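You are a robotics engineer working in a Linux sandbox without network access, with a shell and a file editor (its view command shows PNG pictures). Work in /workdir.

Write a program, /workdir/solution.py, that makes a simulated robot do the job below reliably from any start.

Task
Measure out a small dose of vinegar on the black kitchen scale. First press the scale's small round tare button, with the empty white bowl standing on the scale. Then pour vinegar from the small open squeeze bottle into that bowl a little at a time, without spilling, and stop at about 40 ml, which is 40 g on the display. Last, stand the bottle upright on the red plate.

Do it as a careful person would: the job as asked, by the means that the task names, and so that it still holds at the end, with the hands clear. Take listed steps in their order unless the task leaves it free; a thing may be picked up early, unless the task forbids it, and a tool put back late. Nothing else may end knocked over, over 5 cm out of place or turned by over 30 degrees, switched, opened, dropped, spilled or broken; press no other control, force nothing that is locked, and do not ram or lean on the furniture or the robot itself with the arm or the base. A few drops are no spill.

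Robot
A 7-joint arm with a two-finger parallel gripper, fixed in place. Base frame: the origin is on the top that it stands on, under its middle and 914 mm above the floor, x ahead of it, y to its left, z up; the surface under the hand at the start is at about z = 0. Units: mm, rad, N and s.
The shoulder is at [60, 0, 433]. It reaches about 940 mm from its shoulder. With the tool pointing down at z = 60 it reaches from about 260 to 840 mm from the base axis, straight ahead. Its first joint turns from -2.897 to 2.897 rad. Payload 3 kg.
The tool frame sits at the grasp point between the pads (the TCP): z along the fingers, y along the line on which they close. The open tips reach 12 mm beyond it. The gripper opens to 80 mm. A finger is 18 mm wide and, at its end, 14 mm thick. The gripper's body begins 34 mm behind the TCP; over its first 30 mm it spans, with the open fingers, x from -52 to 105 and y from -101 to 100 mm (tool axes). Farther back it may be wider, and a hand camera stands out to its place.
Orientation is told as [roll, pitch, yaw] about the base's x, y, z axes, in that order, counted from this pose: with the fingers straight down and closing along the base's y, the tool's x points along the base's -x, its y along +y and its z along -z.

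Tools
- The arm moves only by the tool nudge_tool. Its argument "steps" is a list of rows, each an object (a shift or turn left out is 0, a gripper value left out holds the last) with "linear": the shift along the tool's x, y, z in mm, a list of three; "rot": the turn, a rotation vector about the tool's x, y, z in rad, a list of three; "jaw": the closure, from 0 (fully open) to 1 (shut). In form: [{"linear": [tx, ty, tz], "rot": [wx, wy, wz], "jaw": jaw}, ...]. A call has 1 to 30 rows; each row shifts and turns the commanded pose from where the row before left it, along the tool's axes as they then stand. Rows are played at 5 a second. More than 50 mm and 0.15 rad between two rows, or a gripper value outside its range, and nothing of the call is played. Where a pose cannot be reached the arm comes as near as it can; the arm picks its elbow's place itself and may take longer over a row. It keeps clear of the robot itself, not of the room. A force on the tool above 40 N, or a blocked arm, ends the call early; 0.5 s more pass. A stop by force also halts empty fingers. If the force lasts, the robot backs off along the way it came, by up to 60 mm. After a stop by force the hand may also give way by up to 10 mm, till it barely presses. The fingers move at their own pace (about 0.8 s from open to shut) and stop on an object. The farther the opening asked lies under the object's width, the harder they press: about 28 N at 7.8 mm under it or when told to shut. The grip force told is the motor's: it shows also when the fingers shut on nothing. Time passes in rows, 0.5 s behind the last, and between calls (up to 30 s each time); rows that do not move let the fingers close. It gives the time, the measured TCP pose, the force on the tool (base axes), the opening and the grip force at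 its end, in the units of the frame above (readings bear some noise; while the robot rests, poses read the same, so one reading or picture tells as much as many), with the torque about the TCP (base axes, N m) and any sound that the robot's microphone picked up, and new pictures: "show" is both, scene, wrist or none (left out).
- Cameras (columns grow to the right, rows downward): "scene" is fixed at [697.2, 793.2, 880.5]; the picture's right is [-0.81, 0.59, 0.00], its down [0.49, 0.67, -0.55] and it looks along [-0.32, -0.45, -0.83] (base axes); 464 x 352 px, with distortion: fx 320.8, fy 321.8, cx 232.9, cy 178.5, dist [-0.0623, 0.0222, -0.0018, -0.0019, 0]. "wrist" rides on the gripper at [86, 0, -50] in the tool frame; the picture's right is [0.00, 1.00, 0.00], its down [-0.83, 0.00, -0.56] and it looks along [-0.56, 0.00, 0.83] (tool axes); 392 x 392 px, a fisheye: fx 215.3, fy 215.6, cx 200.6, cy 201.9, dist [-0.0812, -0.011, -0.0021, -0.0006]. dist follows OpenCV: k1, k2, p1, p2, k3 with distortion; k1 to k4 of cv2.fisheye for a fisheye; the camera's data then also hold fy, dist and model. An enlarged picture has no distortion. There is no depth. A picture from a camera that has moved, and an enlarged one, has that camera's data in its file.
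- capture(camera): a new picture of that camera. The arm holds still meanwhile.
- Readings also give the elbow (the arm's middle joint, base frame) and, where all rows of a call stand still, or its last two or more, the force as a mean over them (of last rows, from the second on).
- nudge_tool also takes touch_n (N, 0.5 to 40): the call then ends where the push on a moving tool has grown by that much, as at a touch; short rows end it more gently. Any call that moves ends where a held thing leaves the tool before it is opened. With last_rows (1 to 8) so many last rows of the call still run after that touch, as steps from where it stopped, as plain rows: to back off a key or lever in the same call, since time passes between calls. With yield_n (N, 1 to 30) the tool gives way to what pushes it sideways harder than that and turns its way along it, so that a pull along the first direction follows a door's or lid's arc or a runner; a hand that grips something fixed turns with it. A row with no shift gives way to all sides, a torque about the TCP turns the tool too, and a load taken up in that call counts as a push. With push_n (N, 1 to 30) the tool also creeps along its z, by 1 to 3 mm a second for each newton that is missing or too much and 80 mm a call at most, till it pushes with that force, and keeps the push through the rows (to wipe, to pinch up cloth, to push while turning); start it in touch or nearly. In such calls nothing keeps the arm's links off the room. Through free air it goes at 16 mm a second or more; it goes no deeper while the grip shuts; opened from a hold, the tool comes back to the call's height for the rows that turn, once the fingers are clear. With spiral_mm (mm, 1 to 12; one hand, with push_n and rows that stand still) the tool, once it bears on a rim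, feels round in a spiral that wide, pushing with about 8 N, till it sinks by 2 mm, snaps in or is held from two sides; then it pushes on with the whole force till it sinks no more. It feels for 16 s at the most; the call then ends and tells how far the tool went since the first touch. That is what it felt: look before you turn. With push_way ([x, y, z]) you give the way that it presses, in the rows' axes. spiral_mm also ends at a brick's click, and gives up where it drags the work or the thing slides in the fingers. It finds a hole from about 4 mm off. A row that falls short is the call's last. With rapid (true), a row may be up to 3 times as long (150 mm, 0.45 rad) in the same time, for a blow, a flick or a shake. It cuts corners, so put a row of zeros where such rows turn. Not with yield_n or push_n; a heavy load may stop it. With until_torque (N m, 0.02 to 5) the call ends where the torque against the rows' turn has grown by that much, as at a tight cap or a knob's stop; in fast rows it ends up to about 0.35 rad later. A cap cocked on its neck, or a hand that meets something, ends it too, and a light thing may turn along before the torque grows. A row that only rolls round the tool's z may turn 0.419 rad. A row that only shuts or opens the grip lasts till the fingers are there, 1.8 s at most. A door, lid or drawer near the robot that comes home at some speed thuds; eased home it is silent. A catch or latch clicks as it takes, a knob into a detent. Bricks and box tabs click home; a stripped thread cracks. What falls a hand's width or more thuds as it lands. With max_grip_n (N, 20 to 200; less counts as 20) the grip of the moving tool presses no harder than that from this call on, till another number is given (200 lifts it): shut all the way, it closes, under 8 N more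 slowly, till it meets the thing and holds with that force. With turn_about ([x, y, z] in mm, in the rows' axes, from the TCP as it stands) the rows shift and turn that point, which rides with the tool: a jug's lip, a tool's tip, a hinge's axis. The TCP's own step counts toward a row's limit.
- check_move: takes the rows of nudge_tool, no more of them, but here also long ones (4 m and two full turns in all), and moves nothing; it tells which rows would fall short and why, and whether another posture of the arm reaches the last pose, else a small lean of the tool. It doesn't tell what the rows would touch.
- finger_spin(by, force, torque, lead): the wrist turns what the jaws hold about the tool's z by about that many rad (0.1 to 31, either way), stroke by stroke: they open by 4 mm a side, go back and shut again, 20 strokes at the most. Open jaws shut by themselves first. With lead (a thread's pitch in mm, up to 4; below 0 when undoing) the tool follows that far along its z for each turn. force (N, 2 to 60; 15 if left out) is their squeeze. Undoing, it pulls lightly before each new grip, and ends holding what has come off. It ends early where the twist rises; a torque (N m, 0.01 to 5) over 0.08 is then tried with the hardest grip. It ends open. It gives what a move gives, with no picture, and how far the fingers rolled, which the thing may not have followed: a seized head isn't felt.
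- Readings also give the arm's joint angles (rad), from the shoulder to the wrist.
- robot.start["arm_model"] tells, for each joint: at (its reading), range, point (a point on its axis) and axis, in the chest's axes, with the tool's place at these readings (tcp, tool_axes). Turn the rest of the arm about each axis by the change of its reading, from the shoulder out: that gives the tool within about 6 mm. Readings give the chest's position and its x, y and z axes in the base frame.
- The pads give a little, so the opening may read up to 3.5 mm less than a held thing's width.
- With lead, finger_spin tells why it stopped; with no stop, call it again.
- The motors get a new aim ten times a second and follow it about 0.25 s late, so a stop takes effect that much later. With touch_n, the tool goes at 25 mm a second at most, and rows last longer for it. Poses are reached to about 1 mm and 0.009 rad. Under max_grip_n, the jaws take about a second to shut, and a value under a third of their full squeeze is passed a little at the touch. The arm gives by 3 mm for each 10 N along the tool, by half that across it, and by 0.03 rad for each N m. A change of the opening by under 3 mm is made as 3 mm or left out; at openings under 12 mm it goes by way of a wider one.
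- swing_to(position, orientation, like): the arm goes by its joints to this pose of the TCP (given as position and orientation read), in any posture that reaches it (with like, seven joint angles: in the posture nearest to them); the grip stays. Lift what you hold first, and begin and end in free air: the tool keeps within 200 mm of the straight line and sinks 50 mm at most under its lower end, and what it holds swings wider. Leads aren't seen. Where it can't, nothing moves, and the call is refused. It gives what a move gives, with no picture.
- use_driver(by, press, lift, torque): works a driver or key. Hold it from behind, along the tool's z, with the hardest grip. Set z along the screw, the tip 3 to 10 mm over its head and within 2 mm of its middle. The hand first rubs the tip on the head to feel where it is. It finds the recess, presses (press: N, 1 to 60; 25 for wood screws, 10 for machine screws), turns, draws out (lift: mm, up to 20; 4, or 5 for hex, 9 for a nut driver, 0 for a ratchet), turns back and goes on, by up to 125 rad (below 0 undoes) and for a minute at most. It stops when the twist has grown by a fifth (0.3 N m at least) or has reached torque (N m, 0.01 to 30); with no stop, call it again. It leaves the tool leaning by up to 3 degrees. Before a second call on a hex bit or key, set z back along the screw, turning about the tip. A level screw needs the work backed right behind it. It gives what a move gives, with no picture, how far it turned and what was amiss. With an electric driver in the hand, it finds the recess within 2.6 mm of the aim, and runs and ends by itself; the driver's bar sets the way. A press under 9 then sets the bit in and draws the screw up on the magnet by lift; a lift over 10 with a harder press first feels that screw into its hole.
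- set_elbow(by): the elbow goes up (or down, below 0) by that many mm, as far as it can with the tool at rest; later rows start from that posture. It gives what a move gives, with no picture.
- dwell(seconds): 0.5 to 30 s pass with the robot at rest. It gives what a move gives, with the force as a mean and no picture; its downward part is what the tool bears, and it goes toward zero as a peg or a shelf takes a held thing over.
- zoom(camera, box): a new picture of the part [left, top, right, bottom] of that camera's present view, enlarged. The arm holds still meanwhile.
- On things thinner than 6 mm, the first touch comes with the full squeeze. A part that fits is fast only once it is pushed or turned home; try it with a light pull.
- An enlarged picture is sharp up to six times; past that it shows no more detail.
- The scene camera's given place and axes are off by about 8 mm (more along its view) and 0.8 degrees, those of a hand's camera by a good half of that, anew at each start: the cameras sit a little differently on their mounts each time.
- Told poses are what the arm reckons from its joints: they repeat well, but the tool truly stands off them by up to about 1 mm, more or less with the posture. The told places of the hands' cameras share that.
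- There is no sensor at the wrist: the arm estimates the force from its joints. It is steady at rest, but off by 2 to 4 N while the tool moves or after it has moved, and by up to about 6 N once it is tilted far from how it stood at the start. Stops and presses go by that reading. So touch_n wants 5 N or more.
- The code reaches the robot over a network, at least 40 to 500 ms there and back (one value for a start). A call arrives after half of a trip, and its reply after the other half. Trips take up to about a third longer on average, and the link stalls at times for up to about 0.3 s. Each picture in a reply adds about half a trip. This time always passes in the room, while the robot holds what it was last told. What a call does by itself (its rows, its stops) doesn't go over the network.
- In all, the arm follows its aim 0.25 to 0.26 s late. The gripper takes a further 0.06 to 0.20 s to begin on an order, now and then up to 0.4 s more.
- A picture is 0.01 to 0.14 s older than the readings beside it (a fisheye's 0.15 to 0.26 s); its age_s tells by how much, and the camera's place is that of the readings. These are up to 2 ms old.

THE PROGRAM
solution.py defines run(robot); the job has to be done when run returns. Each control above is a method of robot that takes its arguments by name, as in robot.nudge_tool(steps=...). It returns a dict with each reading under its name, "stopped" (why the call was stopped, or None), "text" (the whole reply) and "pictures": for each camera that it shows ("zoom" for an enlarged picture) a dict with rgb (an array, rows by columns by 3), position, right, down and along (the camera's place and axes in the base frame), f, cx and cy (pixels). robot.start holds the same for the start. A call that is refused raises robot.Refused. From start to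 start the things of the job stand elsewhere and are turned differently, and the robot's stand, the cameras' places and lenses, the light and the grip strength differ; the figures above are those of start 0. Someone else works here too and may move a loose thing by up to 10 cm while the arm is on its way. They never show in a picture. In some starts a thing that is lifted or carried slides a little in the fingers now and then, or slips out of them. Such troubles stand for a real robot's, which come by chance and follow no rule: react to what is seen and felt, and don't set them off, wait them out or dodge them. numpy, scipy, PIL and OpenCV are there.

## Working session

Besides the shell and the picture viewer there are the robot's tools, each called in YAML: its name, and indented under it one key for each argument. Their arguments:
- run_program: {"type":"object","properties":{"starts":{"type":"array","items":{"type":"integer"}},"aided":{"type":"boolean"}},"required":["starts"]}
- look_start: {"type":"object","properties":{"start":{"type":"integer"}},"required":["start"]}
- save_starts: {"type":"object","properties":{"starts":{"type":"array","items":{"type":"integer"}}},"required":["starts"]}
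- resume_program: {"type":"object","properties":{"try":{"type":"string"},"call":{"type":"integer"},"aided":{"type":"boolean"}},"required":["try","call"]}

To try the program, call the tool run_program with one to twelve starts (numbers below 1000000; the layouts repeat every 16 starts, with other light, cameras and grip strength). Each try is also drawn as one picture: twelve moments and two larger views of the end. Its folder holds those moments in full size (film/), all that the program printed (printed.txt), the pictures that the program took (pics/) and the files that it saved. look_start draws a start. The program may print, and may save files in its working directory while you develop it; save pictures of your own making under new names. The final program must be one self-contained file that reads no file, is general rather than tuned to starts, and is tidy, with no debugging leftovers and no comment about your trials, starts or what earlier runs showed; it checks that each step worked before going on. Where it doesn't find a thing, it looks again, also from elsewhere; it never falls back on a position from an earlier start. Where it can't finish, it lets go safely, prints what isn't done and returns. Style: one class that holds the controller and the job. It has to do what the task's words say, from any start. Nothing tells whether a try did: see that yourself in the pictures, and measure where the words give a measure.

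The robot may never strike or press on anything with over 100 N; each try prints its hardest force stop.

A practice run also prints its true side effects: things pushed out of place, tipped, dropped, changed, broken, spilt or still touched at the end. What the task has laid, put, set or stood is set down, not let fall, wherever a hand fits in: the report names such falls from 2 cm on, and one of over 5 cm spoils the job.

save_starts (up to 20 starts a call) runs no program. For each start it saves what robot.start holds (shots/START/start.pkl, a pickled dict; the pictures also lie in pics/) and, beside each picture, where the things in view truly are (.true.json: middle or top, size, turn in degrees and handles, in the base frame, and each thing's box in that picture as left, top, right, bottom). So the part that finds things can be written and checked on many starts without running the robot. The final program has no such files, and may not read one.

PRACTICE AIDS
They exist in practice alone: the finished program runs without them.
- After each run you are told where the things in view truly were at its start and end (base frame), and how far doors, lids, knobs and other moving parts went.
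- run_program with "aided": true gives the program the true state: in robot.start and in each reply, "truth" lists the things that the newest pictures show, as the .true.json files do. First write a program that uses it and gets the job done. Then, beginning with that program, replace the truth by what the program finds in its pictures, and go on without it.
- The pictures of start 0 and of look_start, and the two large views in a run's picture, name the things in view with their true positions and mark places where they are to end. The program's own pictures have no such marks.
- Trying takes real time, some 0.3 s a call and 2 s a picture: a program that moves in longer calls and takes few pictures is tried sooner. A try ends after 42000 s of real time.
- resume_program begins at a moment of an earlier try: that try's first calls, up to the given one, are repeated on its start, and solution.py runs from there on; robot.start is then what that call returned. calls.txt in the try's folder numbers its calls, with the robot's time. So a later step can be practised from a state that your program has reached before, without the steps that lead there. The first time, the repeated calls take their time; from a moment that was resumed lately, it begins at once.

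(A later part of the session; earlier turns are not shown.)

```bash
cd /workdir && cp dev.py solution.py && wc -l solution.py && head -c 5000 runs/018_start25/printed.txt; ls runs/018_start25; head -60 runs/018_start25/calls.txt | cut -c1-200
```

```text
850 solution.py
DBG plate [288. 540.   0.] [0.99]
## mode 3
DBG plate [288. 540.   0.] [0.99]
DBG bottle scene 24 0.6 [333.1 370.5   0. ]
DBG scale 0.64 0.49 [0.87, 0.34] [516. 656.   0.] [598.4 582.5   0. ] 47.5
DBG display 0.98 [595.1 586.2   0. ] 48.8 1.06
DBG display 0.99 [595.4 586.6   0. ] 49.5 1.06
DBG display 0.99 [594.7 587.    0. ] 48.8 1.06
DBG calib [ -7.26   0.     9.97  -0.15   0.07  -0.02 595.03 586.25  49.11] 0.07 0.15
DBG bowl 0.71 [518.39 653.14   0.  ]
## bottle prior far off
DBG bottle wrist 30 0.08 [156.4 310.    0. ]
DBG bottle wrist 30 0.11 [259.1 373.5   0. ]
DBG bottle scene 24 0.6 [333.1 370.5   0. ]
DBG bottle wrist 30 0.77 [332.8 370.1   0. ]
DBG room -50 235
DBG press [ 0.3  0.  -3.8] click [-3.3, -2.7, 7.3]
The scale is tared.
DBG bottle wrist 30 0.76 [332.8 369.8   0. ]
DBG plate 0.69 [292. 537.   0.]
DBG bottle wrist 30 0.65 [333.5 368.6   0. ]
DBG bottle wrist 3 0.6 [333.5 369.4   0. ]
DBG grip 70 49.5 28.6
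DBG move [336. 364. 193.] 20.1 0.4 stopped in row 9: the held thing left the tool; th [-0.457, 0.761, 1.1, 2.539, 0.606, 0.304, -2.218] [0.6, 0.6, 0.0]
Trouble: the bottle has left the fingers
DBG bottle wrist 30 0.08 [309.9 342.8   0. ]
DBG bottle wrist 30 0.14 [422.6 412.6   0. ]
DBG bottle scene 24 0.19 [412.1 509.6   0. ]
DBG bottle scene 24 0.14 [ 91.4 705.5   0. ]
DBG bottle scene 24 0.19 [389.5 353.1   0. ]
DBG bottle scene 24 0.15 [402.9 547.9   0. ]
DBG bottle scene 24 0.22 [168.5 870.5   0. ]
DBG bottle scene 24 0.19 [326.8 713.    0. ]
DBG bottle scene 24 0.21 [316.1 767.4   0. ]
DBG bottle scene 24 0.21 [303.  830.8   0. ]
DBG bottle scene 24 0.18 [199.5 801.5   0. ]
DBG bottle scene 24 0.15 [267.  529.9   0. ]
DBG bottle wrist 24 0.19 [154.6 872.9   0. ]
DBG bottle wrist 24 0.16 [713.  589.9   0. ]
DBG bottle scene 24 0.25 [462.6 296.9   0. ]
DBG bottle scene 24 0.28 [306.6 640.9   0. ]
DBG bottle scene 24 0.23 [168.1 871.6   0. ]
DBG bottle scene 24 0.19 [332.8 711.6   0. ]
DBG bottle scene 24 0.23 [319.8 768.2   0. ]
DBG bottle wrist 24 0.12 [666.6 424.4   0. ]
DBG bottle scene 24 0.18 [-105.   901.8    0. ]
DBG bottle scene 24 0.12 [-83.8 786.8   0. ]
DBG bottle scene 24 0.2 [167.4 874.2   0. ]
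DBG bottle scene 24 0.16 [332. 712.   0.]
DBG bottle scene 24 0.19 [303.  836.4   0. ]
DBG bottle wrist 24 0.26 [368.9 412.5   0. ]
DBG move [ 412. -247.  340.] 382.0 60.7  [1.361, -1.553, -0.976, 3.033, -0.981, 1.611, 0.824] [-1.7, 1.7, -0.2]
Trouble: the arm did not get there (out of reach)
DBG move [406. 260. 229.] 184.3 77.6  [1.484, -1.422, -1.136, 2.985, -1.15, 1.443, 0.531] [-3.1, 0.2, 0.1]
Trouble: the arm did not get there (out of reach)
DBG bottle wrist 30 0.09 [312.9 370.1   0. ]
DBG bottle wrist 30 0.14 [422.8 412.8   0. ]
DBG bottle scene 24 0.19 [423.2 498.6   0. ]
DBG bottle scene 24 0.2 [389.8 568.    0. ]
DBG bottle scene 24 0.24 [167.9 872.5   0. ]
DBG bottle scene 24 0.16 [228.2 496.8   0. ]
DBG bottle scene 24 0.21 [303.8 829.6   0. ]
DBG bottle wrist 24 0.2 [453.9 799.    0. ]
DBG bottle scene 24 0.18 [102.  861.8   0. ]
DBG bottle scene 24 0.31 [126.5 917.8   0. ]
DBG bottle scene 24 0.19 [167.8 849.4   0. ]
DBG bottle scene 24 0.22 [135.2 805.1   0. ]
DBG bottle scene 24 0.2 [214.  770.6   0. ]
DBG bottle wrist 24 0.18 [145.4 909.6   0. ]
DBG bottle wrist 24 0.2 [564.6 438.1   0. ]
DBG bottle scene 24 0.24 [462.6 297.2   0. ]
DBG bottle scene 24 0.23 [386.6 379.8   0. ]
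DBG bottle scene 24 0.19 [323.1 751.4   0. ]
DBG bottle scene 24 0.16 [-40. 327.   0.]
DBG bottle scene 24 0.22 [167.6 873.6   0. ]
DBG bottle wrist 24 0.11 [666.6 424.    0. ]
DBG bottle scene 24 0.16 [-105.8  901.2    0. ]
DBG bottle scene 24 0.17 [303. 832.   0.]
DBG bottle scene 24 0.17 [325.6 713.4   0. ]
DBG bottle scene 24 0.2 [322.4 751.    0. ]
DBG bottle scene 24 0.15 [421.1 502.6   0. ]
DBG bottle wrist 24 0.27 [365.9 411.4   0. ]
DBG bottle wrist 24 0.19 [185.2 894.2   0. ]
DBG move [ 412. -247.  340.] 380.2 60.3  [1.351, -1.555, -0.981, 3.032, -0.979, 1.609, 0.819] [-3.0, 1.4, 0.1]
Trouble: the arm did not get there (out of reach)
Not done: pour 40 g of vinegar; stand the bottle on the plate
DBG pours 
calls.txt
dbg.pkl
film
film.png
pics
printed.txt
solution.py
1 0.1 s capture
2 0.4 s capture
3 0.6 s capture
4 1.0 s capture
5 1.4 s capture
6 2.1 s zoom
7 2.4 s capture
8 6.3 s nudge_tool
9 6.4 s capture
10 8.8 s nudge_tool
11 9.0 s zoom
12 15.2 s nudge_tool
13 15.3 s zoom
14 21.7 s nudge_tool
15 21.8 s zoom
16 22.6 s capture
17 28.2 s nudge_tool
18 28.4 s zoom
19 28.7 s capture
20 29.2 s zoom
21 29.6 s capture
22 30.2 s zoom
23 32.3 s nudge_tool
24 32.5 s zoom
25 32.8 s check_move
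26 38.3 s nudge_tool
27 38.4 s zoom
28 41.8 s nudge_tool
29 45.7 s nudge_tool
30 48.2 s nudge_tool
31 50.6 s nudge_tool
32 50.8 s zoom
33 53.1 s dwell
34 53.2 s zoom
35 59.6 s nudge_tool
36 59.8 s zoom
37 60.1 s capture
38 60.3 s check_move
39 62.0 s nudge_tool
40 62.2 s zoom
41 64.8 s nudge_tool
42 64.9 s zoom
43 69.5 s nudge_tool
44 71.4 s nudge_tool
45 73.7 s nudge_tool
46 75.4 s dwell
47 77.7 s nudge_tool
48 79.5 s nudge_tool
49 81.7 s nudge_tool
50 81.9 s zoom
51 82.2 s capture
52 82.7 s zoom
53 83.1 s capture
54 83.7 s zoom
55 84.0 s zoom
56 84.3 s zoom
57 84.6 s zoom
58 84.9 s zoom
59 85.2 s capture
60 90.1 s nudge_tool
```

```bash
cd /workdir && sed -n 1,520p solution.py
```

```text
"""Tare the kitchen scale, pour 40 g of vinegar into its bowl, stand the bottle on the red plate.

Things are found by projecting their outlines into the pictures and looking for matching edges.
Lengths are in mm and angles in degrees; a thing's place is the point on the counter under it.
"""
import itertools
import re
from types import SimpleNamespace

import cv2
import numpy as np
from scipy.optimize import least_squares
from scipy.spatial.transform import Rotation

AHEAD, LEFT, UP = np.eye(3)
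FINGERS_DOWN = np.diag([-1.0, 1.0, -1.0])
SHOULDER = np.array([60.0, 0.0, 0.0])
CAMERA_AT, CAMERA_AXIS = np.array([86.0, 0.0, -50.0]), np.array([-0.56, 0.0, 0.83])

BOTTLE_HEIGHTS, BOTTLE_RADII = [0.0, 86.0, 103.0, 116.5], [25.0, 25.0, 16.5, 16.5]
BOWL_RADIUS, BOWL_TOP = 50.0, 75.0
PLATE_RADIUS, PLATE_RIM, PLATE_FLOOR = 88.0, 24.0, 5.0
SCALE_SIZE, SCALE_TOP, DISPLAY_SIZE = (170.0, 220.0), 18.0, (60.0, 24.0)
# Offsets from the middle of the display, x along its text and y towards the bowl.
TO_BODY, TO_BOWL, TO_BUTTON = np.array([[0.0, 88.0, 0.0], [0.0, 106.0, 0.0], [55.0, 2.0, 21.0]])

DOSE, DOSE_TOLERANCE = 40, 3
# A grip is the hand's pitch and the TCP's place (ahead, left, up) from the upright bottle's foot.
GRIP = np.array([48.0, -5.0, 0.0, 83.0])
GRIP_HEADINGS = (70, 85, 55, 100, 115, 40, -70, -100)
# Hand postures (heading from the display's text, pitch, spin) that reach the button past the bowl.
PRESS_POSTURES = ((-50, 29, 188), (42, 50, 123))
# Headings, from the display's text, of the pour and of the hand: the display stays in view.
POUR_HEADING, POUR_HAND_HEADING = 115, 78
DRY_TILT, FULL_TILT = 42.0, 114.0
CRUISE_HEIGHT = 200.0

# The display's typeface: 10 rows of 7 ink levels for each character.
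GLYPHS = {
    "0": "0489840398589369302978910198991019999101998910198693039639858930489840",
    "1": "0389600698960073496000049600004960000496000049600004960044697448999998",
    "2": "0589851598589568202980000397000289300399400498200398100089755558999998",
    "3": "0589850597589557103970000495004895100478830000298781019869857961589861",
    "4": "0004970001998000678800292870076087049108708755984899999800008700000870",
    "5": "4999994596444269200006945520799899345204980000199661029869758951689840",
    "6": "0278850199579459401427912310897998389514978910199693019829857960389861",
    "7": "8999999566669900004940002970000792000397000079300019810003970000496000",
    "8": "1589851597379579302975940495169896149746948910198891019969646961589851",
    "9": "0589830598589289103969900298893049839988980244297341039559758921689720",
    "g": "1698478596269989101999910089891019969515982899588012119859625951589851",
}


DBG = []; POURS = []
# Geometry

def heading(angle):
    angle = np.radians(angle)
    return np.stack([np.cos(angle), np.sin(angle), np.zeros_like(angle)], -1)


def turn(vector):
    return Rotation.from_rotvec(np.radians(vector)).as_matrix()


def bearing(point):
    x, y = (point - SHOULDER)[:2]
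    return np.degrees(np.arctan2(y, x))


def apart(points, place):
    return np.linalg.norm((points - place)[..., :2], axis=-1)


def hand_axes(direction, pitch, spin=0.0):
    """Tool axes with the fingers pitched from straight down towards a heading."""
    return turn(direction * UP) @ turn(-pitch * LEFT) @ turn(spin * UP) @ FINGERS_DOWN


def pose_numbers(position, axes):
    """Position, roll, pitch and yaw, the yaw unwrapped to lie within the last joint's range."""
    roll, pitch, yaw = Rotation.from_matrix(axes @ FINGERS_DOWN).as_euler("xyz", degrees=True)
    lowest = bearing(position) - 135
    return np.r_[position, roll, pitch, lowest + (yaw - lowest) % 360]


def rows_through(poses, stride, swing):
    """Rows for nudge_tool that run through the poses, easing in and out of the whole path."""
    knots = np.array([pose_numbers(*pose) for pose in poses])
    legs = np.diff(knots, axis=0)
    efforts = np.maximum(np.linalg.norm(legs[:, :3], axis=1) / stride, abs(legs[:, 3:]).sum(1) / swing)
    marks = np.r_[0, np.cumsum(efforts + 1e-6)]
    progress = (1 - np.cos(np.linspace(0, np.pi, int(marks[-1] * np.pi / 2) + 2))) / 2 * marks[-1]
    path = np.array([np.interp(progress, marks, column) for column in knots.T]).T
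    axes = Rotation.from_euler("xyz", path[:, 3:], degrees=True) * Rotation.from_matrix(FINGERS_DOWN)
    shifts = axes[:-1].inv().apply(np.diff(path[:, :3], axis=0))
    turns = (axes[:-1].inv() * axes[1:]).as_rotvec()
    return [{"linear": shift.tolist(), "rot": rot.tolist()} for shift, rot in zip(shifts, turns)]


def block(*spans):
    return np.array(list(itertools.product(*(np.linspace(a, b, 2 + int(abs(b - a) / 6)) for a, b in spans))))


def hand_points(gap):
    """Points that fill the gripper's body, camera and fingers, in tool axes."""
    fingers = [block((-9, 9), (side * gap / 2, side * (gap / 2 + 14)), (-36, 12)) for side in (1, -1)]
    return np.vstack([block((-21, 21), (-101, 101), (-60, -36)), block((-32, 32), (-101, 101), (-105, -60)),
                      block((-52, -21), (-22, 22), (-95, -42)), block((70, 102), (-14, 14), (-68, -34)), *fingers])


def grip_pose(foot, direction, grip, tipping=np.eye(3)):
    """The hand's pose when it holds the bottle with its foot at this point."""
    return foot + tipping @ turn(direction * UP) @ grip[1:], tipping @ hand_axes(direction, grip[0])


def press_position(button, axes):
    """The open hand's TCP when its lowest fingertip rests on the button."""
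    corners = np.array(list(itertools.product((-9, 9), (-54, -40, 40, 54), [12]))) @ axes.T
    lowest = corners[:, 2].min()
    tip = np.average(corners, axis=0, weights=np.exp((lowest - corners[:, 2]) / 1.5))
    return button - [tip[0], tip[1], lowest]


def pour_pose(bowl, yaw, tilt, grip):
    """The hand's pose with the bottle's lip over the bowl, as low as the bowl and scale allow."""
    way = heading(yaw + POUR_HEADING)
    tipping = turn(tilt * np.cross(UP, way))
    foot = bowl - 12 * way - tipping @ (BOTTLE_RADII[-1] * way + BOTTLE_HEIGHTS[-1] * UP)
    position, axes = grip_pose(foot, yaw + POUR_HAND_HEADING, grip, tipping)
    wall = np.vstack([ring(np.interp(z, BOTTLE_HEIGHTS, BOTTLE_RADII), z)[0]
                      for z in np.linspace(0, BOTTLE_HEIGHTS[-1], 30)])
    points = np.vstack([wall @ tipping.T + foot, hand_points(50) @ axes.T + position])
    margin = np.interp(tilt, (45, 70), (26, 14))
    outside = np.maximum(apart(points, bowl) - BOWL_RADIUS, 0)
    floor = np.where(outside < margin, BOWL_TOP + np.sqrt(np.maximum(margin ** 2 - outside ** 2, 0)),
                     np.maximum(BOWL_TOP - 2 * (outside - margin), SCALE_TOP + margin))
    return position + (floor - points[:, 2]).max() * UP, axes


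# Pictures

def make_view(picture, tool_axes=np.eye(3), mount=np.zeros(6)):
    """A picture with its camera's model; mount is the camera's shift and twist in tool axes."""
    axes = np.array([picture["right"], picture["down"], picture["along"]], float)
    return SimpleNamespace(
        picture=picture, rgb=picture["rgb"], fields={},
        eye=picture["position"] + tool_axes @ mount[:3], axes=axes @ turn(tool_axes @ mount[3:]).T,
        focal=np.array([picture["f"], picture.get("fy", picture["f"])]),
        centre=np.array([picture["cx"], picture["cy"]]))


def project(view, points):
    x, y, z = np.moveaxis((points - view.eye) @ view.axes.T, -1, 0)
    lens = view.picture.get("dist")
    if view.picture.get("model") == "fisheye":
        off_axis = np.hypot(x, y) + 1e-9
        angle = np.arctan2(off_axis, z)
        gain = angle * np.polyval([*lens[::-1], 1], angle ** 2) / off_axis
        a, b, seen = x * gain, y * gain, angle < 1.05
    else:
        a, b, seen = x / np.maximum(z, 1), y / np.maximum(z, 1), z > 1
        if lens is not None:
            k1, k2, p1, p2, k3 = lens
            r2 = a * a + b * b
            gain, seen = np.polyval([k3, k2, k1, 1], r2), seen & (r2 < 1.5)
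            a, b = (a * gain + 2 * p1 * a * b + p2 * (r2 + 2 * a * a),
                    b * gain + 2 * p2 * a * b + p1 * (r2 + 2 * b * b))
    return np.where(seen[..., None], np.stack([a, b], -1) * view.focal + view.centre, -999.0)


def in_view(view, points):
    pixels = project(view, points)
    return ((pixels > 0) & (pixels < view.rgb.shape[1::-1])).all(-1)


def sample(image, pixels):
    rows = pixels.astype(np.float32).reshape(-1, pixels.shape[-2], 2)
    parts = [cv2.remap(image, rows[i:i + 30000], None, cv2.INTER_LINEAR) for i in range(0, len(rows), 30000)]
    return np.concatenate(parts).reshape(pixels.shape[:-1] + image.shape[2:])


def edge_field(view, blur):
    """The doubled angle of the edge at each pixel, as a vector that fades out in the grain."""
    if blur not in view.fields:
        image = cv2.GaussianBlur(np.sqrt(view.rgb.astype(np.float32)), (0, 0), 0.8 * blur)
        gx, gy = (cv2.Sobel(image, cv2.CV_32F, *order) for order in ((1, 0), (0, 1)))
        xx, yy, xy = (gx * gx).sum(2), (gy * gy).sum(2), (gx * gy).sum(2)
        grain = 3 * np.percentile(xx + yy, 40) + 1e-3
        field = np.dstack([xx - yy, 2 * xy]) / (xx + yy + grain)[..., None]
        view.fields[blur] = cv2.GaussianBlur(field.astype(np.float32), (0, 0), 0.6 * blur)
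    return view.fields[blur]


def edge_support(view, points, tangents, step):
    """How well the picture's edges follow an outline, -1 to 1 a point; step is the slack in mm."""
    slack = step * view.focal[0] / np.linalg.norm(points.reshape(-1, 3).mean(0) - view.eye)
    pixels = project(view, points)
    tx, ty = np.moveaxis(project(view, points + tangents) - pixels, -1, 0)
    cos2, sin2 = np.moveaxis(sample(edge_field(view, max(1, round(0.5 * slack))), pixels), -1, 0)
    return ((ty * ty - tx * tx) * cos2 - 2 * tx * ty * sin2) / (tx * tx + ty * ty + 1e-9)


def all_parts(support, cuts):
    """A score that is high only if every part of an outline is supported."""
    means = np.stack([part.mean(-1) for part in np.split(support, cuts, axis=-1)], -1)
    return np.exp(np.log(np.clip(means, 0, 1) + 0.15).mean(-1)) - 0.15


def ring(radius, height, angles=np.arange(0, 360, 11.25)):
    return radius * heading(angles) + height * UP, heading(angles + 90)


def rectangle(size, yaw, along=np.linspace(-0.4, 0.4, 8)):
    """Points and tangents on the four sides of a rectangle that lies on the scale's top."""
    sides = [(heading(yaw + 90 * k) * size[k % 2] / 2, heading(yaw + 90 * k + 90), size[1 - k % 2]) for k in range(4)]
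    return (np.vstack([middle + np.outer(along, way) * length for middle, way, length in sides]) + SCALE_TOP * UP,
            np.vstack([np.tile(way, (len(along), 1)) for _, way, _ in sides]))


def bottle_outline(eyes):
    """Outlines of the upright bottle seen from each eye: flank and shoulder twice, foot, mouth."""
    facing = np.degrees(np.arctan2(eyes[:, 1:2], eyes[:, :1]))
    heights = np.r_[np.linspace(6, 82, 10), 90, 94.5, 99, 106, 110, 114]
    radii = np.interp(heights, BOTTLE_HEIGHTS, BOTTLE_RADII)
    taper = radii - np.interp(heights + 1, BOTTLE_HEIGHTS, BOTTLE_RADII)
    cosine = (radii - taper * (eyes[:, 2:] - heights)) / (apart(eyes, 0)[:, None] + 1e-6)
    graze = np.degrees(np.arccos(np.clip(cosine, -1, 1)))
    parts = [(out * radii[:, None] + heights[:, None] * UP, UP - out * taper[:, None])
             for out in (heading(facing + graze), heading(facing - graze))]
    parts.append(ring(BOTTLE_RADII[0] - 0.5, 0.7, facing + np.linspace(-68, 68, 8)))
    parts.append(ring(BOTTLE_RADII[-1] - 0.3, BOTTLE_HEIGHTS[-1], facing + np.arange(0, 360, 26)))
    return [np.concatenate(group, 1) for group in zip(*parts)]


def paleness(view):
    """1 where the picture is as light and colourless as the counter, 0 where it is dark or coloured."""
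    least = cv2.GaussianBlur(view.rgb.min(2).astype(np.float32), (0, 0), 1)
    return np.clip(least / np.percentile(least, 90) * 6 - 2, 0, 1).astype(np.float32)


def bottle_score(view, feet, step):
    points, tangents = bottle_outline(view.eye - feet)
    shape = all_parts(edge_support(view, points + feet[:, None], tangents, step), [10, 16, 26, 32, 40])
    inside = np.outer((10, 25, 70, 80, 90), UP)
    return shape * sample(paleness(view), project(view, inside + feet[:, None])).mean(-1) ** 2


def held_score(view, pose, grips, step):
    """Scores of grips by the held bottle's outline, whose neck the gripper hides."""
    position, axes = pose
    frames = axes @ FINGERS_DOWN @ turn(grips[:, :1] * LEFT)
    feet = position - np.einsum("nij,nj->ni", frames, grips[:, 1:])
    outline = bottle_outline(np.einsum("ni,nij->nj", view.eye - feet, frames))
    points, tangents = (part[:, np.r_[0:8, 16:24, 8:15, 24:31, 32:40]] @ frames.swapaxes(1, 2) for part in outline)
    return all_parts(edge_support(view, points + feet[:, None], tangents, step), [8, 16, 23, 30])


def bowl_score(view, places, step):
    points, tangents = ring(BOWL_RADIUS, BOWL_TOP)
    return edge_support(view, points + places[:, None], tangents, step).mean(-1)


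def plate_score(view, places, step):
    """Red just inside the rim and not just outside it."""
    r, g, b = np.moveaxis(cv2.GaussianBlur(view.rgb.astype(np.float32), (0, 0), 0.7), -1, 0)
    red = np.clip(5 * (r - 1.8 * g + 0.8 * b) / (r + 30) - 0.6, 0, 1)
    band = 5 + step
    inside, outside = (sample(red, project(view, ring(PLATE_RADIUS + d, PLATE_RIM)[0] + places[:, None])).mean(-1)
                       for d in (-band, band))
    return inside - outside


def lattice(centre, reach, step):
    ticks = (c + s * np.arange(-round(r / s), round(r / s) + 1)
             for c, r, s in np.broadcast(centre, reach, step))
    return np.stack(np.meshgrid(*ticks), -1).reshape(-1, len(centre))


def best_fit(score, centre, reach, step):
    """The best score and its place within reach of centre, found coarse to fine."""
    for _ in range(2):
        trials = lattice(centre, reach, step)
        scores = score(trials, step)
        centre, reach, step = trials[scores.argmax()], np.minimum(reach, 1.5 * step), step / 4
    return scores.max(), centre


def fit_place(score, view, centre, reach, step):
    DBG.append((score.__name__, view.picture, view.eye, view.axes, centre, reach, step))
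    return best_fit(lambda places, slack: score(view, places, slack), centre, (reach, reach, 0), step)


def fit_rectangle(view, size, centre, yaw, reach, sweep, step):
    """The best score, middle and yaw of a rectangle on the scale's top."""
    points, tangents = rectangle(size, 0)
    lever = np.radians(max(size) / 2)

    def score(trials, slack):
        frames = turn(-trials[:, 2:] / lever * UP)
        places = trials[:, None] * [1, 1, 0]
        return all_parts(edge_support(view, points @ frames + places, tangents @ frames, slack), 4)

    best, (x, y, arc) = best_fit(score, (*centre[:2], yaw * lever), (reach, reach, sweep * lever), step)
    return best, np.array([x, y, 0.0]), arc / lever


def likely_places(score, view, count, least):
    """The best separate places within the arm's reach, best first."""
    places = lattice(SHOULDER, (900, 900, 0), 4)
    places = places[(abs(apart(places, SHOULDER) - 580) < 320) & (places[:, 0] > -100)]
    places = places[in_view(view, places + 40 * UP)]
    scores = np.concatenate([score(view, part, 4) for part in np.array_split(places, 12)])
    for _ in range(count):
        if scores.max() < least:
            return
        place = places[scores.argmax()]
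        scores[apart(places, place) < 45] = 0
        yield place


def scales_in(view):
    """Guesses (score, bowl, yaw give or take half a turn) of a bowl that stands on the scale."""
    guesses = []
    for bowl in likely_places(bowl_score, view, 8, 0.4):
        body, _, yaw = fit_rectangle(view, SCALE_SIZE, bowl, 90, 42, 90, 6)
        guesses.append((body * bowl_score(view, bowl[None], 4)[0], bowl, yaw))
    return sorted((guess for guess in guesses if guess[0] > 0.25), key=lambda guess: -guess[0])


def grey(view):
    return view.rgb.astype(np.float32).mean(2)


def display_edges(view, size, middle, yaw):
    """Pixels of three points on each side of the display, refined to the drop in brightness."""
    points, tangents = rectangle(size, yaw, np.array([-0.3, 0, 0.3]))
    outward = np.cross(tangents, UP)
    across, along = np.linspace(-1.5, 1.5, 61), np.linspace(-2.5, 2.5, 11)
    patches = (middle + points[:, None, None] + outward[:, None, None] * across[:, None]
               + tangents[:, None, None] * along[:, None, None])
    profiles = sample(grey(view), project(view, patches)).mean(1)
    drop = np.maximum(-np.gradient(profiles, axis=1), 0) ** 4 + 1e-9
    return project(view, middle + points + outward * (drop @ across / drop.sum(1))[:, None])


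def read_display(view, middle, yaw):
    """The grams shown, or None unless the whole centred text is legible."""
    x, y = np.arange(-28.5, 28.6, 0.25), np.arange(11.25, -11.3, -0.25)
    points = middle + SCALE_TOP * UP + x[None, :, None] * heading(yaw) + y[:, None, None] * heading(yaw + 90)
    face = cv2.GaussianBlur(sample(grey(view), project(view, points)), (0, 0), 1)
    ink = cv2.morphologyEx(face, cv2.MORPH_BLACKHAT, np.ones((25, 25), np.uint8))
    ink /= np.percentile(ink, 96) + 1e-6
    blobs = cv2.connectedComponentsWithStats((ink > 0.55).astype(np.uint8))[2][1:, :4].tolist()
    blobs = sorted(blob for blob in blobs if blob[2] > 15 and blob[3] > 40)
    text = ""
    for left, top, width, height in blobs:
        for cell in np.array_split(ink[top:top + height, left:left + width], max(1, round(width / 45)), axis=1):
            levels = cv2.resize(cell, (7, 10), interpolation=cv2.INTER_AREA).ravel()
            match, character = max((np.corrcoef(levels, [int(level) for level in glyph])[0, 1], character)
                                   for character, glyph in GLYPHS.items())
            text += character if match > 0.85 else "?"
    if re.fullmatch(r"\d+g", text) and abs(blobs[0][0] + blobs[-1][0] + blobs[-1][2] - len(x)) < 20:
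        return int(text[:-1])
    print("DBG unreadable", text, blobs)
    return None


class VinegarDoser:
    """Drives the arm through the job. A step that goes wrong raises RuntimeError and is tried anew."""

    def __init__(self, robot):
        self.robot = robot
        self.take(robot.start)
        self.aim = self.pose
        self.mount = np.zeros(6)
        self.first_pose = self.pose
        self.first_views = {camera: self.look(camera) for camera in ("scene", "wrist")}
        self.display = self.yaw = self.bowl = self.bottle = self.plate = None
        self.grip = self.picked_from = self.grams = None
        self.tilt = 0.0

    def run(self):
        steps = [("tare the scale", self.tare), (f"pour {DOSE} g of vinegar", self.pour),
                 ("stand the bottle on the plate", self.stand_on_plate)]
        for index, (_, step) in enumerate(steps):
            if not self.attempt(step, 4):
                self.attempt(self.put_back, 2)
                print("Not done:", "; ".join(name for name, _ in steps[index:]))
                return
        if abs(self.grams - DOSE) > DOSE_TOLERANCE:
            print(f"Not done: the dose is {self.grams} g instead of {DOSE} g")
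        else:
            print(f"Done: {self.grams} g are in the bowl and the bottle stands on the plate.")

    def attempt(self, step, tries):
        for _ in range(tries):
            try:
                step()
                return True
            except (RuntimeError, self.robot.Refused) as trouble:
                print("Trouble:", trouble)
                self.recover()
        return False

    def recover(self):
        """Stops any flow, sets down a bottle that has slid too far, and lifts an empty hand clear."""
        try:
            if self.holding() and self.tilt:
                self.tilt_to(0)
            self.wait(1)
            if not self.holding():
                self.release()
            elif not self.holding_well():
                self.put_back()
        except (RuntimeError, self.robot.Refused) as trouble:
            print("Trouble:", trouble)

    # Moving

    def take(self, reply):
        self.readings = reply
        axes = Rotation.from_euler("xyz", reply["orientation"]).as_matrix() @ FINGERS_DOWN
        self.pose = np.array(reply["position"], float), axes

    def holding(self):
        return self.grip is not None and 28 < self.readings["finger_gap"] < 58

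    def holding_well(self):
        """Whether the fingers still have the bottle by its body, much as they took it."""
        return self.holding() and self.readings["finger_gap"] > 43 and abs(self.grip - GRIP).max() < 16

    def move(self, *poses, stride=45, swing=8, touch=None):
        """Runs through the poses; with touch (N), it may end at a contact and tells whether it did."""
        rows = rows_through([self.aim, *poses], stride, swing)
        options = {"touch_n": touch} if touch else {}
        for first in range(0, len(rows), 30):
            self.take(self.robot.nudge_tool(steps=rows[first:first + 30], **options))
            if self.readings["stopped"]:
                break
        stopped = self.readings["stopped"]
        miss = np.linalg.norm(self.pose[0] - poses[-1][0])
        twist = np.degrees(Rotation.from_matrix(self.pose[1].T @ poses[-1][1]).magnitude())
        self.aim = self.pose if stopped or miss > 1.8 or twist > 1 else poses[-1]
        if (stopped and not touch) or (not stopped and (miss > 4.5 or twist > 1.5)): print("DBG move", poses[-1][0].round(), round(miss, 1), round(twist, 1), (stopped or "")[:50], self.readings["joint angles"], self.readings["contact_force"])
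        if self.grip is not None and not self.holding():
            raise RuntimeError("the bottle has left the fingers")
        if not (stopped and touch) and (miss > 10 or twist > 5):
            raise RuntimeError(f"the arm did not get there ({stopped or 'out of reach'})")
        return bool(stopped)

    def route(self, pose):
        """Poses that rise, cross above the things on the counter and sink to the given one."""
        level = max(CRUISE_HEIGHT, min(self.aim[0][2], 320), pose[0][2])
        return [(np.r_[position[:2], level], axes) for position, axes in (self.aim, pose)] + [pose]

    def travel(self, pose):
        if np.linalg.norm(pose[0] - self.aim[0]) > 25 and min(pose[0][2], self.aim[0][2]) < CRUISE_HEIGHT:
            poses = self.route(pose)
        else:
            poses = [pose]
        self.move(*poses, stride=45 if self.grip is None else 30)

    def reaches(self, *poses):
        rows = rows_through([self.aim, *self.route(poses[0]), *poses[1:]], 200, 40)
        text = self.robot.check_move(steps=rows[:30])["text"]
        if "fall short" in text: print("DBG check", len(rows), text)
        return "fall short" not in text

    def set_jaw(self, jaw):
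        self.take(self.robot.nudge_tool(steps=[{"jaw": jaw}] * 4, max_grip_n=30))

    def release(self):
        """Opens the fingers and lifts them clear."""
        self.grip, self.tilt = None, 0.0
        self.set_jaw(0.0)
        position, axes = self.aim
        if position[2] < CRUISE_HEIGHT:
            self.move((position + 80 * UP, axes), stride=25)

    def wait(self, seconds):
        self.take(self.robot.dwell(seconds=seconds))

    # Looking

    def view_of(self, picture, camera):
        return make_view(picture, self.pose[1], self.mount) if camera == "wrist" else make_view(picture)

    def look(self, camera="wrist"):
        reply = self.robot.capture(camera=camera)
        self.truth = reply.get("truth", [])  # DBG
        return self.view_of(reply["pictures"][camera], camera)

    def zoom(self, point, radius, camera="wrist"):
        """An enlarged view of the given radius round a point."""
        view = self.first_views[camera]
        if camera == "wrist":
            point = self.first_pose[0] + self.first_pose[1] @ self.pose[1].T @ (point - self.pose[0])
        size = np.array(view.rgb.shape[1::-1])
        half = np.clip(radius * view.focal[0] / np.linalg.norm(point - view.eye), 33, size.min() / 2)
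        middle = np.clip(project(view, point), half, size - half)
        box = np.r_[middle - half, middle + half].astype(int).tolist()
        return self.view_of(self.robot.zoom(camera=camera, box=box)["pictures"]["zoom"], camera)

    def look_at(self, point, axes, distance):
        """Aims the wrist camera at a point, keeping the whole hand higher than the bottle."""
        position = point - axes @ (CAMERA_AT + distance * CAMERA_AXIS)
        position[2] = max(position[2], BOTTLE_HEIGHTS[-1] + 25 - (hand_points(80) @ axes[2]).min())
        self.travel((position, axes))

    def surveys(self):
        """Views from both cameras, first as the arm stands and then from places over the counter."""
        for direction in (None, 45, 5, 80, -35):
            if direction is not None:
                place = SHOULDER + 430 * heading(direction) + 250 * UP
                if self.grip is None:
                    self.travel((place + 90 * UP, hand_axes(direction, 0)))
                else:
                    self.travel(grip_pose(place, direction + GRIP_HEADINGS[0], self.grip))
            for camera in ("scene", "wrist"):
```

```bash
cd /workdir && sed -n 520,860p solution.py
```

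```text
            for camera in ("scene", "wrist"):
                yield camera, self.look(camera)

    # The scale

    def on_scale(self, offset):
        return self.display + turn(self.yaw * UP) @ offset

    def find_scale(self):
        for _, survey in self.surveys():
            for s0, guess, _ in scales_in(survey)[:2]:
                self.look_at(guess, hand_axes(bearing(guess), 0), 340)
                view = self.look()
                for s1, self.bowl, yaw in scales_in(view)[:1]:
                    fits = [fit_rectangle(view, DISPLAY_SIZE, self.bowl - turn(way * UP) @ TO_BOWL, way, 30, 6, 2)
                            for way in (yaw, yaw + 180)]
                    score, self.display, self.yaw = max(fits, key=lambda fit: fit[0])
                    print("DBG scale", round(s0, 2), round(s1, 2), [round(f[0], 2) for f in fits], self.bowl, self.display.round(1), round(self.yaw, 1))
                    if score > 0.5:
                        return
        raise RuntimeError("the scale with its bowl is not to be seen")

    def calibrate(self):
        """Finds how the wrist camera sits on its mount, so that three views of the display agree."""
        sightings = []
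        for pitch, spin in ((0, 0), (22, 85), (25, 165)):
            self.look_at(self.display + SCALE_TOP * UP, hand_axes(bearing(self.display), pitch, spin), 250)
            view = self.zoom(self.display + SCALE_TOP * UP, 72)
            fits = [(*fit_rectangle(view, size, self.display, self.yaw, 30, 9, 1.5), size)
                    for size in np.outer(np.linspace(0.88, 1.12, 9), DISPLAY_SIZE)]
            score, middle, yaw, size = max(fits, key=lambda fit: fit[0])
            print("DBG display", round(score, 2), middle.round(1), round(yaw, 1), size[0] / 60)
            if score < 0.6:
                raise RuntimeError("the display is not where it was seen")
            sightings.append((view.picture, self.pose[1], display_edges(view, size, middle, yaw)))

        def misfit(unknowns):
            mount, middle, yaw = unknowns[:6], np.r_[unknowns[6:8], 0], unknowns[8]
            points, tangents = rectangle(DISPLAY_SIZE, yaw, np.zeros(3))
            errors = [0.5 * mount / np.repeat((5, 0.4), 3)]
            for picture, axes, pixels in sightings:
                view = make_view(picture, axes, mount)
                rays = np.c_[(pixels - view.centre) / view.focal, np.ones(len(pixels))] @ view.axes
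                seen = view.eye + rays * (SCALE_TOP - view.eye[2]) / rays[:, 2:]
                errors.append(np.cross(seen - middle - points, tangents)[:, 2])
            return np.concatenate(errors)

        fit = least_squares(misfit, np.r_[self.mount, self.display[:2], self.yaw], loss="soft_l1")
        print("DBG calib", fit.x.round(2), fit.fun[6:].std().round(2), abs(fit.fun[6:]).max().round(2))
        if fit.fun[6:].std() > 1:
            raise RuntimeError("the views of the display do not agree")
        self.mount, self.display, self.yaw = fit.x[:6], np.r_[fit.x[6:8], 0], fit.x[8]

    def weigh(self):
        """Reads the display. If it is not legible where it was, it is sought in the whole picture."""
        middle, yaw = self.display, self.yaw
        for reach in (3, 9, 9):
            view = self.zoom(middle + SCALE_TOP * UP, 42 + reach)
            score, middle, yaw = fit_rectangle(view, DISPLAY_SIZE, middle, yaw, reach, reach / 2, 1.5)
            if reach > 4 or score < 0.7: print("DBG display", round(score, 2), middle.round(1), round(yaw, 1))
            grams = read_display(view, middle, yaw) if score > 0.4 else None
            if grams is not None:
                shift, self.display, self.yaw = apart(middle, self.display), middle, yaw
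                if shift > 10:
                    raise RuntimeError("the scale has moved")
                return grams
            _, middle, yaw = fit_rectangle(self.look(), DISPLAY_SIZE, self.display, self.yaw, 120, 25, 3)
        raise RuntimeError("the display cannot be read")

    def tare(self):
        self.find_plate()
        self.bottle = next(self.bottle_guesses(), None)
        self.find_scale()
        self.calibrate()
        score, self.bowl = fit_place(bowl_score, self.look(), self.on_scale(TO_BOWL), 40, 2)
        print("DBG bowl", round(score, 2), self.bowl)
        if score < 0.45:
            raise RuntimeError("the bowl is not on the scale")
        self.find_bottle()
        axes = self.press_axes()
        if axes is None:
            self.stand_on_plate()
            axes = self.press_axes()
        if axes is None:
            raise RuntimeError("the tare button is out of reach")
        self.look_at(self.display + SCALE_TOP * UP, axes, 250)
        self.weigh()
        for force in (8, 15, 28):
            position = press_position(self.on_scale(TO_BUTTON), axes)
            self.move((position + 130 * UP, axes), (position + 8 * UP, axes), stride=25)
            self.move((position - (4 + 0.4 * force) * UP, axes), stride=1.5, touch=force)
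            print("DBG press", (self.pose[0] - position).round(1), self.readings.get("heard"), self.readings["contact_force"])
            self.move((position + 130 * UP, axes), stride=25)
            self.look_at(self.display + SCALE_TOP * UP, axes, 250)
            if self.settled_weight() == 0:
                print("The scale is tared.")
                return
        raise RuntimeError("the display does not show 0 g")

    def press_axes(self):
        """Tool axes with which the arm reaches the button without touching the bottle, or None."""
        for direction, pitch, spin in PRESS_POSTURES:
            axes = hand_axes(self.yaw + direction, pitch, spin)
            position = press_position(self.on_scale(TO_BUTTON), axes)
            points = hand_points(80) @ axes.T + position
            room = apart(points[points[:, 2] < BOTTLE_HEIGHTS[-1] + 10], self.bottle).min() - BOTTLE_RADII[0]
            print("DBG room", direction, round(room))
            if room > 12 and self.reaches((position + 130 * UP, axes), (position - 3 * UP, axes)):
                return axes
        return None

    # The bottle

    def inspect_bottle(self, place, reach, camera="wrist"):
        fit = fit_place(bottle_score, self.zoom(place + 58 * UP, 80 + reach, camera), place, reach, 1.5)
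        print("DBG bottle", camera, reach, round(fit[0], 2), fit[1].round(1))
        return fit

    def sight_bottle(self):
        """Updates the bottle's place from the wrist camera; tells whether it is there or near by."""
        score, place = self.inspect_bottle(self.bottle, 30)
        if score < 0.45:
            score, place = self.inspect_bottle(fit_place(bottle_score, self.look(), self.bottle, 130, 2)[1], 30)
        if score < 0.33 or apart(place, self.bowl) < 2 * BOWL_RADIUS:
            return False
        self.bottle = np.r_[place[:2], PLATE_FLOOR if apart(place, self.plate) < PLATE_RADIUS else 0]
        return True

    def bottle_guesses(self):
        if self.bottle is not None:
            yield self.bottle
        for camera, survey in self.surveys():
            fits = []
            for place in likely_places(bottle_score, survey, 5, 0.2):
                fits.append(self.inspect_bottle(place, 24, camera))
                if fits[-1][0] > 0.55:
                    break
            yield from (place for score, place in sorted(fits, key=lambda fit: -fit[0])[:2] if score > 0.35)

    def find_bottle(self):
        for self.bottle in self.bottle_guesses():
            self.look_at(self.bottle + 58 * UP, hand_axes(bearing(self.bottle) + GRIP_HEADINGS[0], 15), 300)
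            if self.sight_bottle():
                return
        self.bottle = None
        raise RuntimeError("the bottle is not to be seen standing")

    def grip_heading(self, foot, grip, obstacles):
        """A heading from which the arm reaches the bottle at foot, with the low camera clear."""
        for offset in GRIP_HEADINGS:
            position, axes = grip_pose(foot, bearing(foot) + offset, grip)
            camera = position + axes @ CAMERA_AT
            if (all(apart(camera, place) > radius + 30 for place, radius in obstacles)
                    and self.reaches((position - 80 * axes[:, 2], axes), (position, axes))):
                return bearing(foot) + offset
        raise RuntimeError("there is no way to reach the bottle's place")

    def pick_up(self):
        self.find_bottle()
        score, place = fit_place(plate_score, self.look(), self.plate, 130, 4)
        print("DBG plate", round(score, 2), place)
        if score > 0.5:
            self.plate = place
        obstacles = [(self.bowl, BOWL_RADIUS)]
        if apart(self.bottle, self.plate) > PLATE_RADIUS:
            obstacles.append((self.plate, PLATE_RADIUS))
        for _ in range(4):
            expected = self.bottle
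            direction = self.grip_heading(expected, GRIP, obstacles)
            self.look_at(expected + 58 * UP, hand_axes(direction, 15), 200)
            if not self.sight_bottle():
                self.find_bottle()
            elif apart(self.bottle, expected) < 10:
                position, axes = grip_pose(self.bottle, direction, GRIP)
                self.move((position - 85 * axes[:, 2], axes), (position - 60 * axes[:, 2], axes), stride=20)
                if self.inspect_bottle(self.bottle, 3)[0] > 0.28:
                    break
        else:
            raise RuntimeError("the bottle does not stay in its place")
        if self.move((position, axes), stride=5, touch=7):
            if np.linalg.norm(self.pose[0] - position) > 6:
                raise RuntimeError("the hand touched something on its way to the bottle")
            self.move((self.aim[0] - 3 * axes[:, 2], axes))
        self.set_jaw(1.0)
        self.grip, self.picked_from = GRIP, (self.bottle, direction)
        print("DBG grip", round(direction - bearing(self.bottle)), self.readings["finger_gap"], self.readings["finger_force"])
        if not self.holding_well():
            raise RuntimeError("the fingers did not close on the bottle")
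        self.move((self.aim[0] + 110 * UP, axes), stride=15)
        self.check_grip()

    def check_grip(self):
        """Measures how the bottle sits in the fingers and tells whether it has slid."""
        view = self.look()

        def score(grips, slack):
            return held_score(view, self.pose, grips, slack / 2) - 0.009 * np.linalg.norm(grips - self.grip, axis=1)

        best, grip = best_fit(score, self.grip * [1, 1, 0, 1], (18, 9, 3, 27), 1.5)
        DBG.append(("held", view.picture, view.eye, view.axes, self.pose, grip))
        if (abs(grip - self.grip) > 3.5).any() or best < 0.55: print("DBG held", round(best, 2), grip.round(1), self.readings["finger_gap"], self.readings["clock"])
        for t in self.truth if (abs(grip - self.grip) > 3.5).any() or not self.tilt else []:  # DBG
            if "vinegar" in t["name"]: F = self.pose[1] @ FINGERS_DOWN @ turn(48 * LEFT); print("   DBG truth", ((self.pose[0] - t["centre"]) @ F + 58 * UP).round(1), t["tilt"], round(np.degrees(np.arccos(F[2, 2])), 1))
        slid = best > 0.35 and (abs(grip - self.grip)[[0, 1, 3]] > 3.5).any()
        if slid:
            self.grip = grip
        if not self.holding_well():
            raise RuntimeError("the bottle has slid too far in the fingers")
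        return slid

    # Pouring

    def tilt_to(self, tilt):
        tilts = np.linspace(self.tilt, tilt, 2 + int(abs(tilt - self.tilt) / 6))[1:]
        self.move(*(pour_pose(self.bowl, self.yaw, step, self.grip) for step in tilts), stride=25, swing=7)
        self.tilt = tilt

    def hover_over_bowl(self):
        for _ in range(4):
            expected, direction = self.bowl, self.yaw + POUR_HAND_HEADING
            self.travel(grip_pose(expected - 50 * heading(direction) + 190 * UP, direction, self.grip))
            score, self.bowl = fit_place(bowl_score, self.look(), expected, 120, 2)
            print("DBG bowl", round(score, 2), self.bowl)
            if score < 0.45:
                self.bowl = expected
                break
            if apart(self.bowl, expected) < 10:
                self.check_grip()
                self.move(pour_pose(self.bowl, self.yaw, 0, self.grip), stride=25)
                return
        raise RuntimeError("the bowl is not to be seen at rest")

    def settled_weight(self):
        grams = self.weigh()
        for _ in range(6):
            self.wait(1.5)
            before, grams = grams, self.weigh()
            if grams == before:
                break
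        return grams

    def pour(self):
        """Dips the bottle a little further for each portion, by less as the dose comes near."""
        if not self.holding():
            self.pick_up()
        self.hover_over_bowl()
        self.tilt_to(DRY_TILT)
        grams, tilt, running = self.settled_weight(), DRY_TILT, False
        while grams < DOSE - 1:
            tilt += np.clip((DOSE - grams - 4) / 5, 0.3, 2)
            if tilt > FULL_TILT:
                raise RuntimeError(f"no more vinegar comes, at {grams} g")
            self.tilt_to(tilt)
            if running or self.weigh() > grams:
                self.tilt_to(tilt - 10)
                before, grams = grams, self.settled_weight()
                POURS.append(f"{tilt:.1f}/{grams}")  # DBG
                running = grams > before
                if self.check_grip():
                    tilt, running = tilt - 6, False
        self.tilt_to(DRY_TILT)
        self.grams = self.settled_weight()
        self.tilt_to(0)

    # The plate

    def find_plate(self):
        for _, survey in self.surveys():
            for self.plate in likely_places(plate_score, survey, 1, 0.45):
                print("DBG plate", self.plate, plate_score(survey, self.plate[None], 4).round(2))
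                return
        raise RuntimeError("the plate is not to be seen")

    def sight_plate(self, leeway=12):
        """Updates the plate's place from the wrist camera; tells whether it has stayed."""
        expected = self.plate
        score, self.plate = fit_place(plate_score, self.look(), expected, 130, 4)
        print("DBG sight plate", round(score, 2), self.plate)
        if score < 0.3:
            self.find_plate()
        return score >= 0.3 and apart(self.plate, expected) < leeway

    def set_down(self, foot, direction):
        """Lowers the bottle until its foot touches, and lets go."""
        heights = (45, 8) if self.holding_well() else (45,)
        self.move(*(grip_pose(foot + height * UP, direction, self.grip) for height in heights), stride=12)
        if not self.move(grip_pose(foot - 10 * UP, direction, self.grip), stride=1.5, touch=6):
            raise RuntimeError("the bottle's foot met nothing")
        print("DBG set down", (self.pose[0] - grip_pose(foot, direction, self.grip)[0]).round(1))
        self.bottle = foot
        self.release()

    def stand_on_plate(self):
        if not self.holding():
            if self.stands_on_plate():
                return
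            self.pick_up()
        for _ in range(5):
            direction = self.grip_heading(self.plate + PLATE_FLOOR * UP, self.grip, [(self.bowl, BOWL_RADIUS)])
            self.travel(grip_pose(self.plate - 70 * heading(direction) + 140 * UP, direction, self.grip))
            if self.sight_plate():
                foot = self.plate + PLATE_FLOOR * UP
                self.check_grip()
                self.move(grip_pose(foot - 45 * heading(direction) + 60 * UP, direction, self.grip), stride=20)
                if self.sight_plate(leeway=25):
                    break
        else:
            raise RuntimeError("the plate does not stay in its place")
        self.check_grip()
        self.set_down(foot, direction)
        if not self.stands_on_plate():
            raise RuntimeError("the bottle does not stand on the plate")

    def stands_on_plate(self):
        self.find_bottle()
        self.sight_plate()
        return apart(self.bottle, self.plate) < 30

    def put_back(self):
        """Sets a bottle that is still held down where it was taken from."""
        if self.holding():
            foot, direction = self.picked_from
            self.travel(grip_pose(foot + 60 * UP, direction, self.grip))
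            self.set_down(foot, direction)


def run(robot):
    import pickle; np.set_printoptions(suppress=True, precision=2, legacy="1.25")  # DBG
    VinegarDoser(robot).run()
    pickle.dump(DBG, open("dbg.pkl", "wb"))
    print("DBG pours", " ".join(POURS))
```

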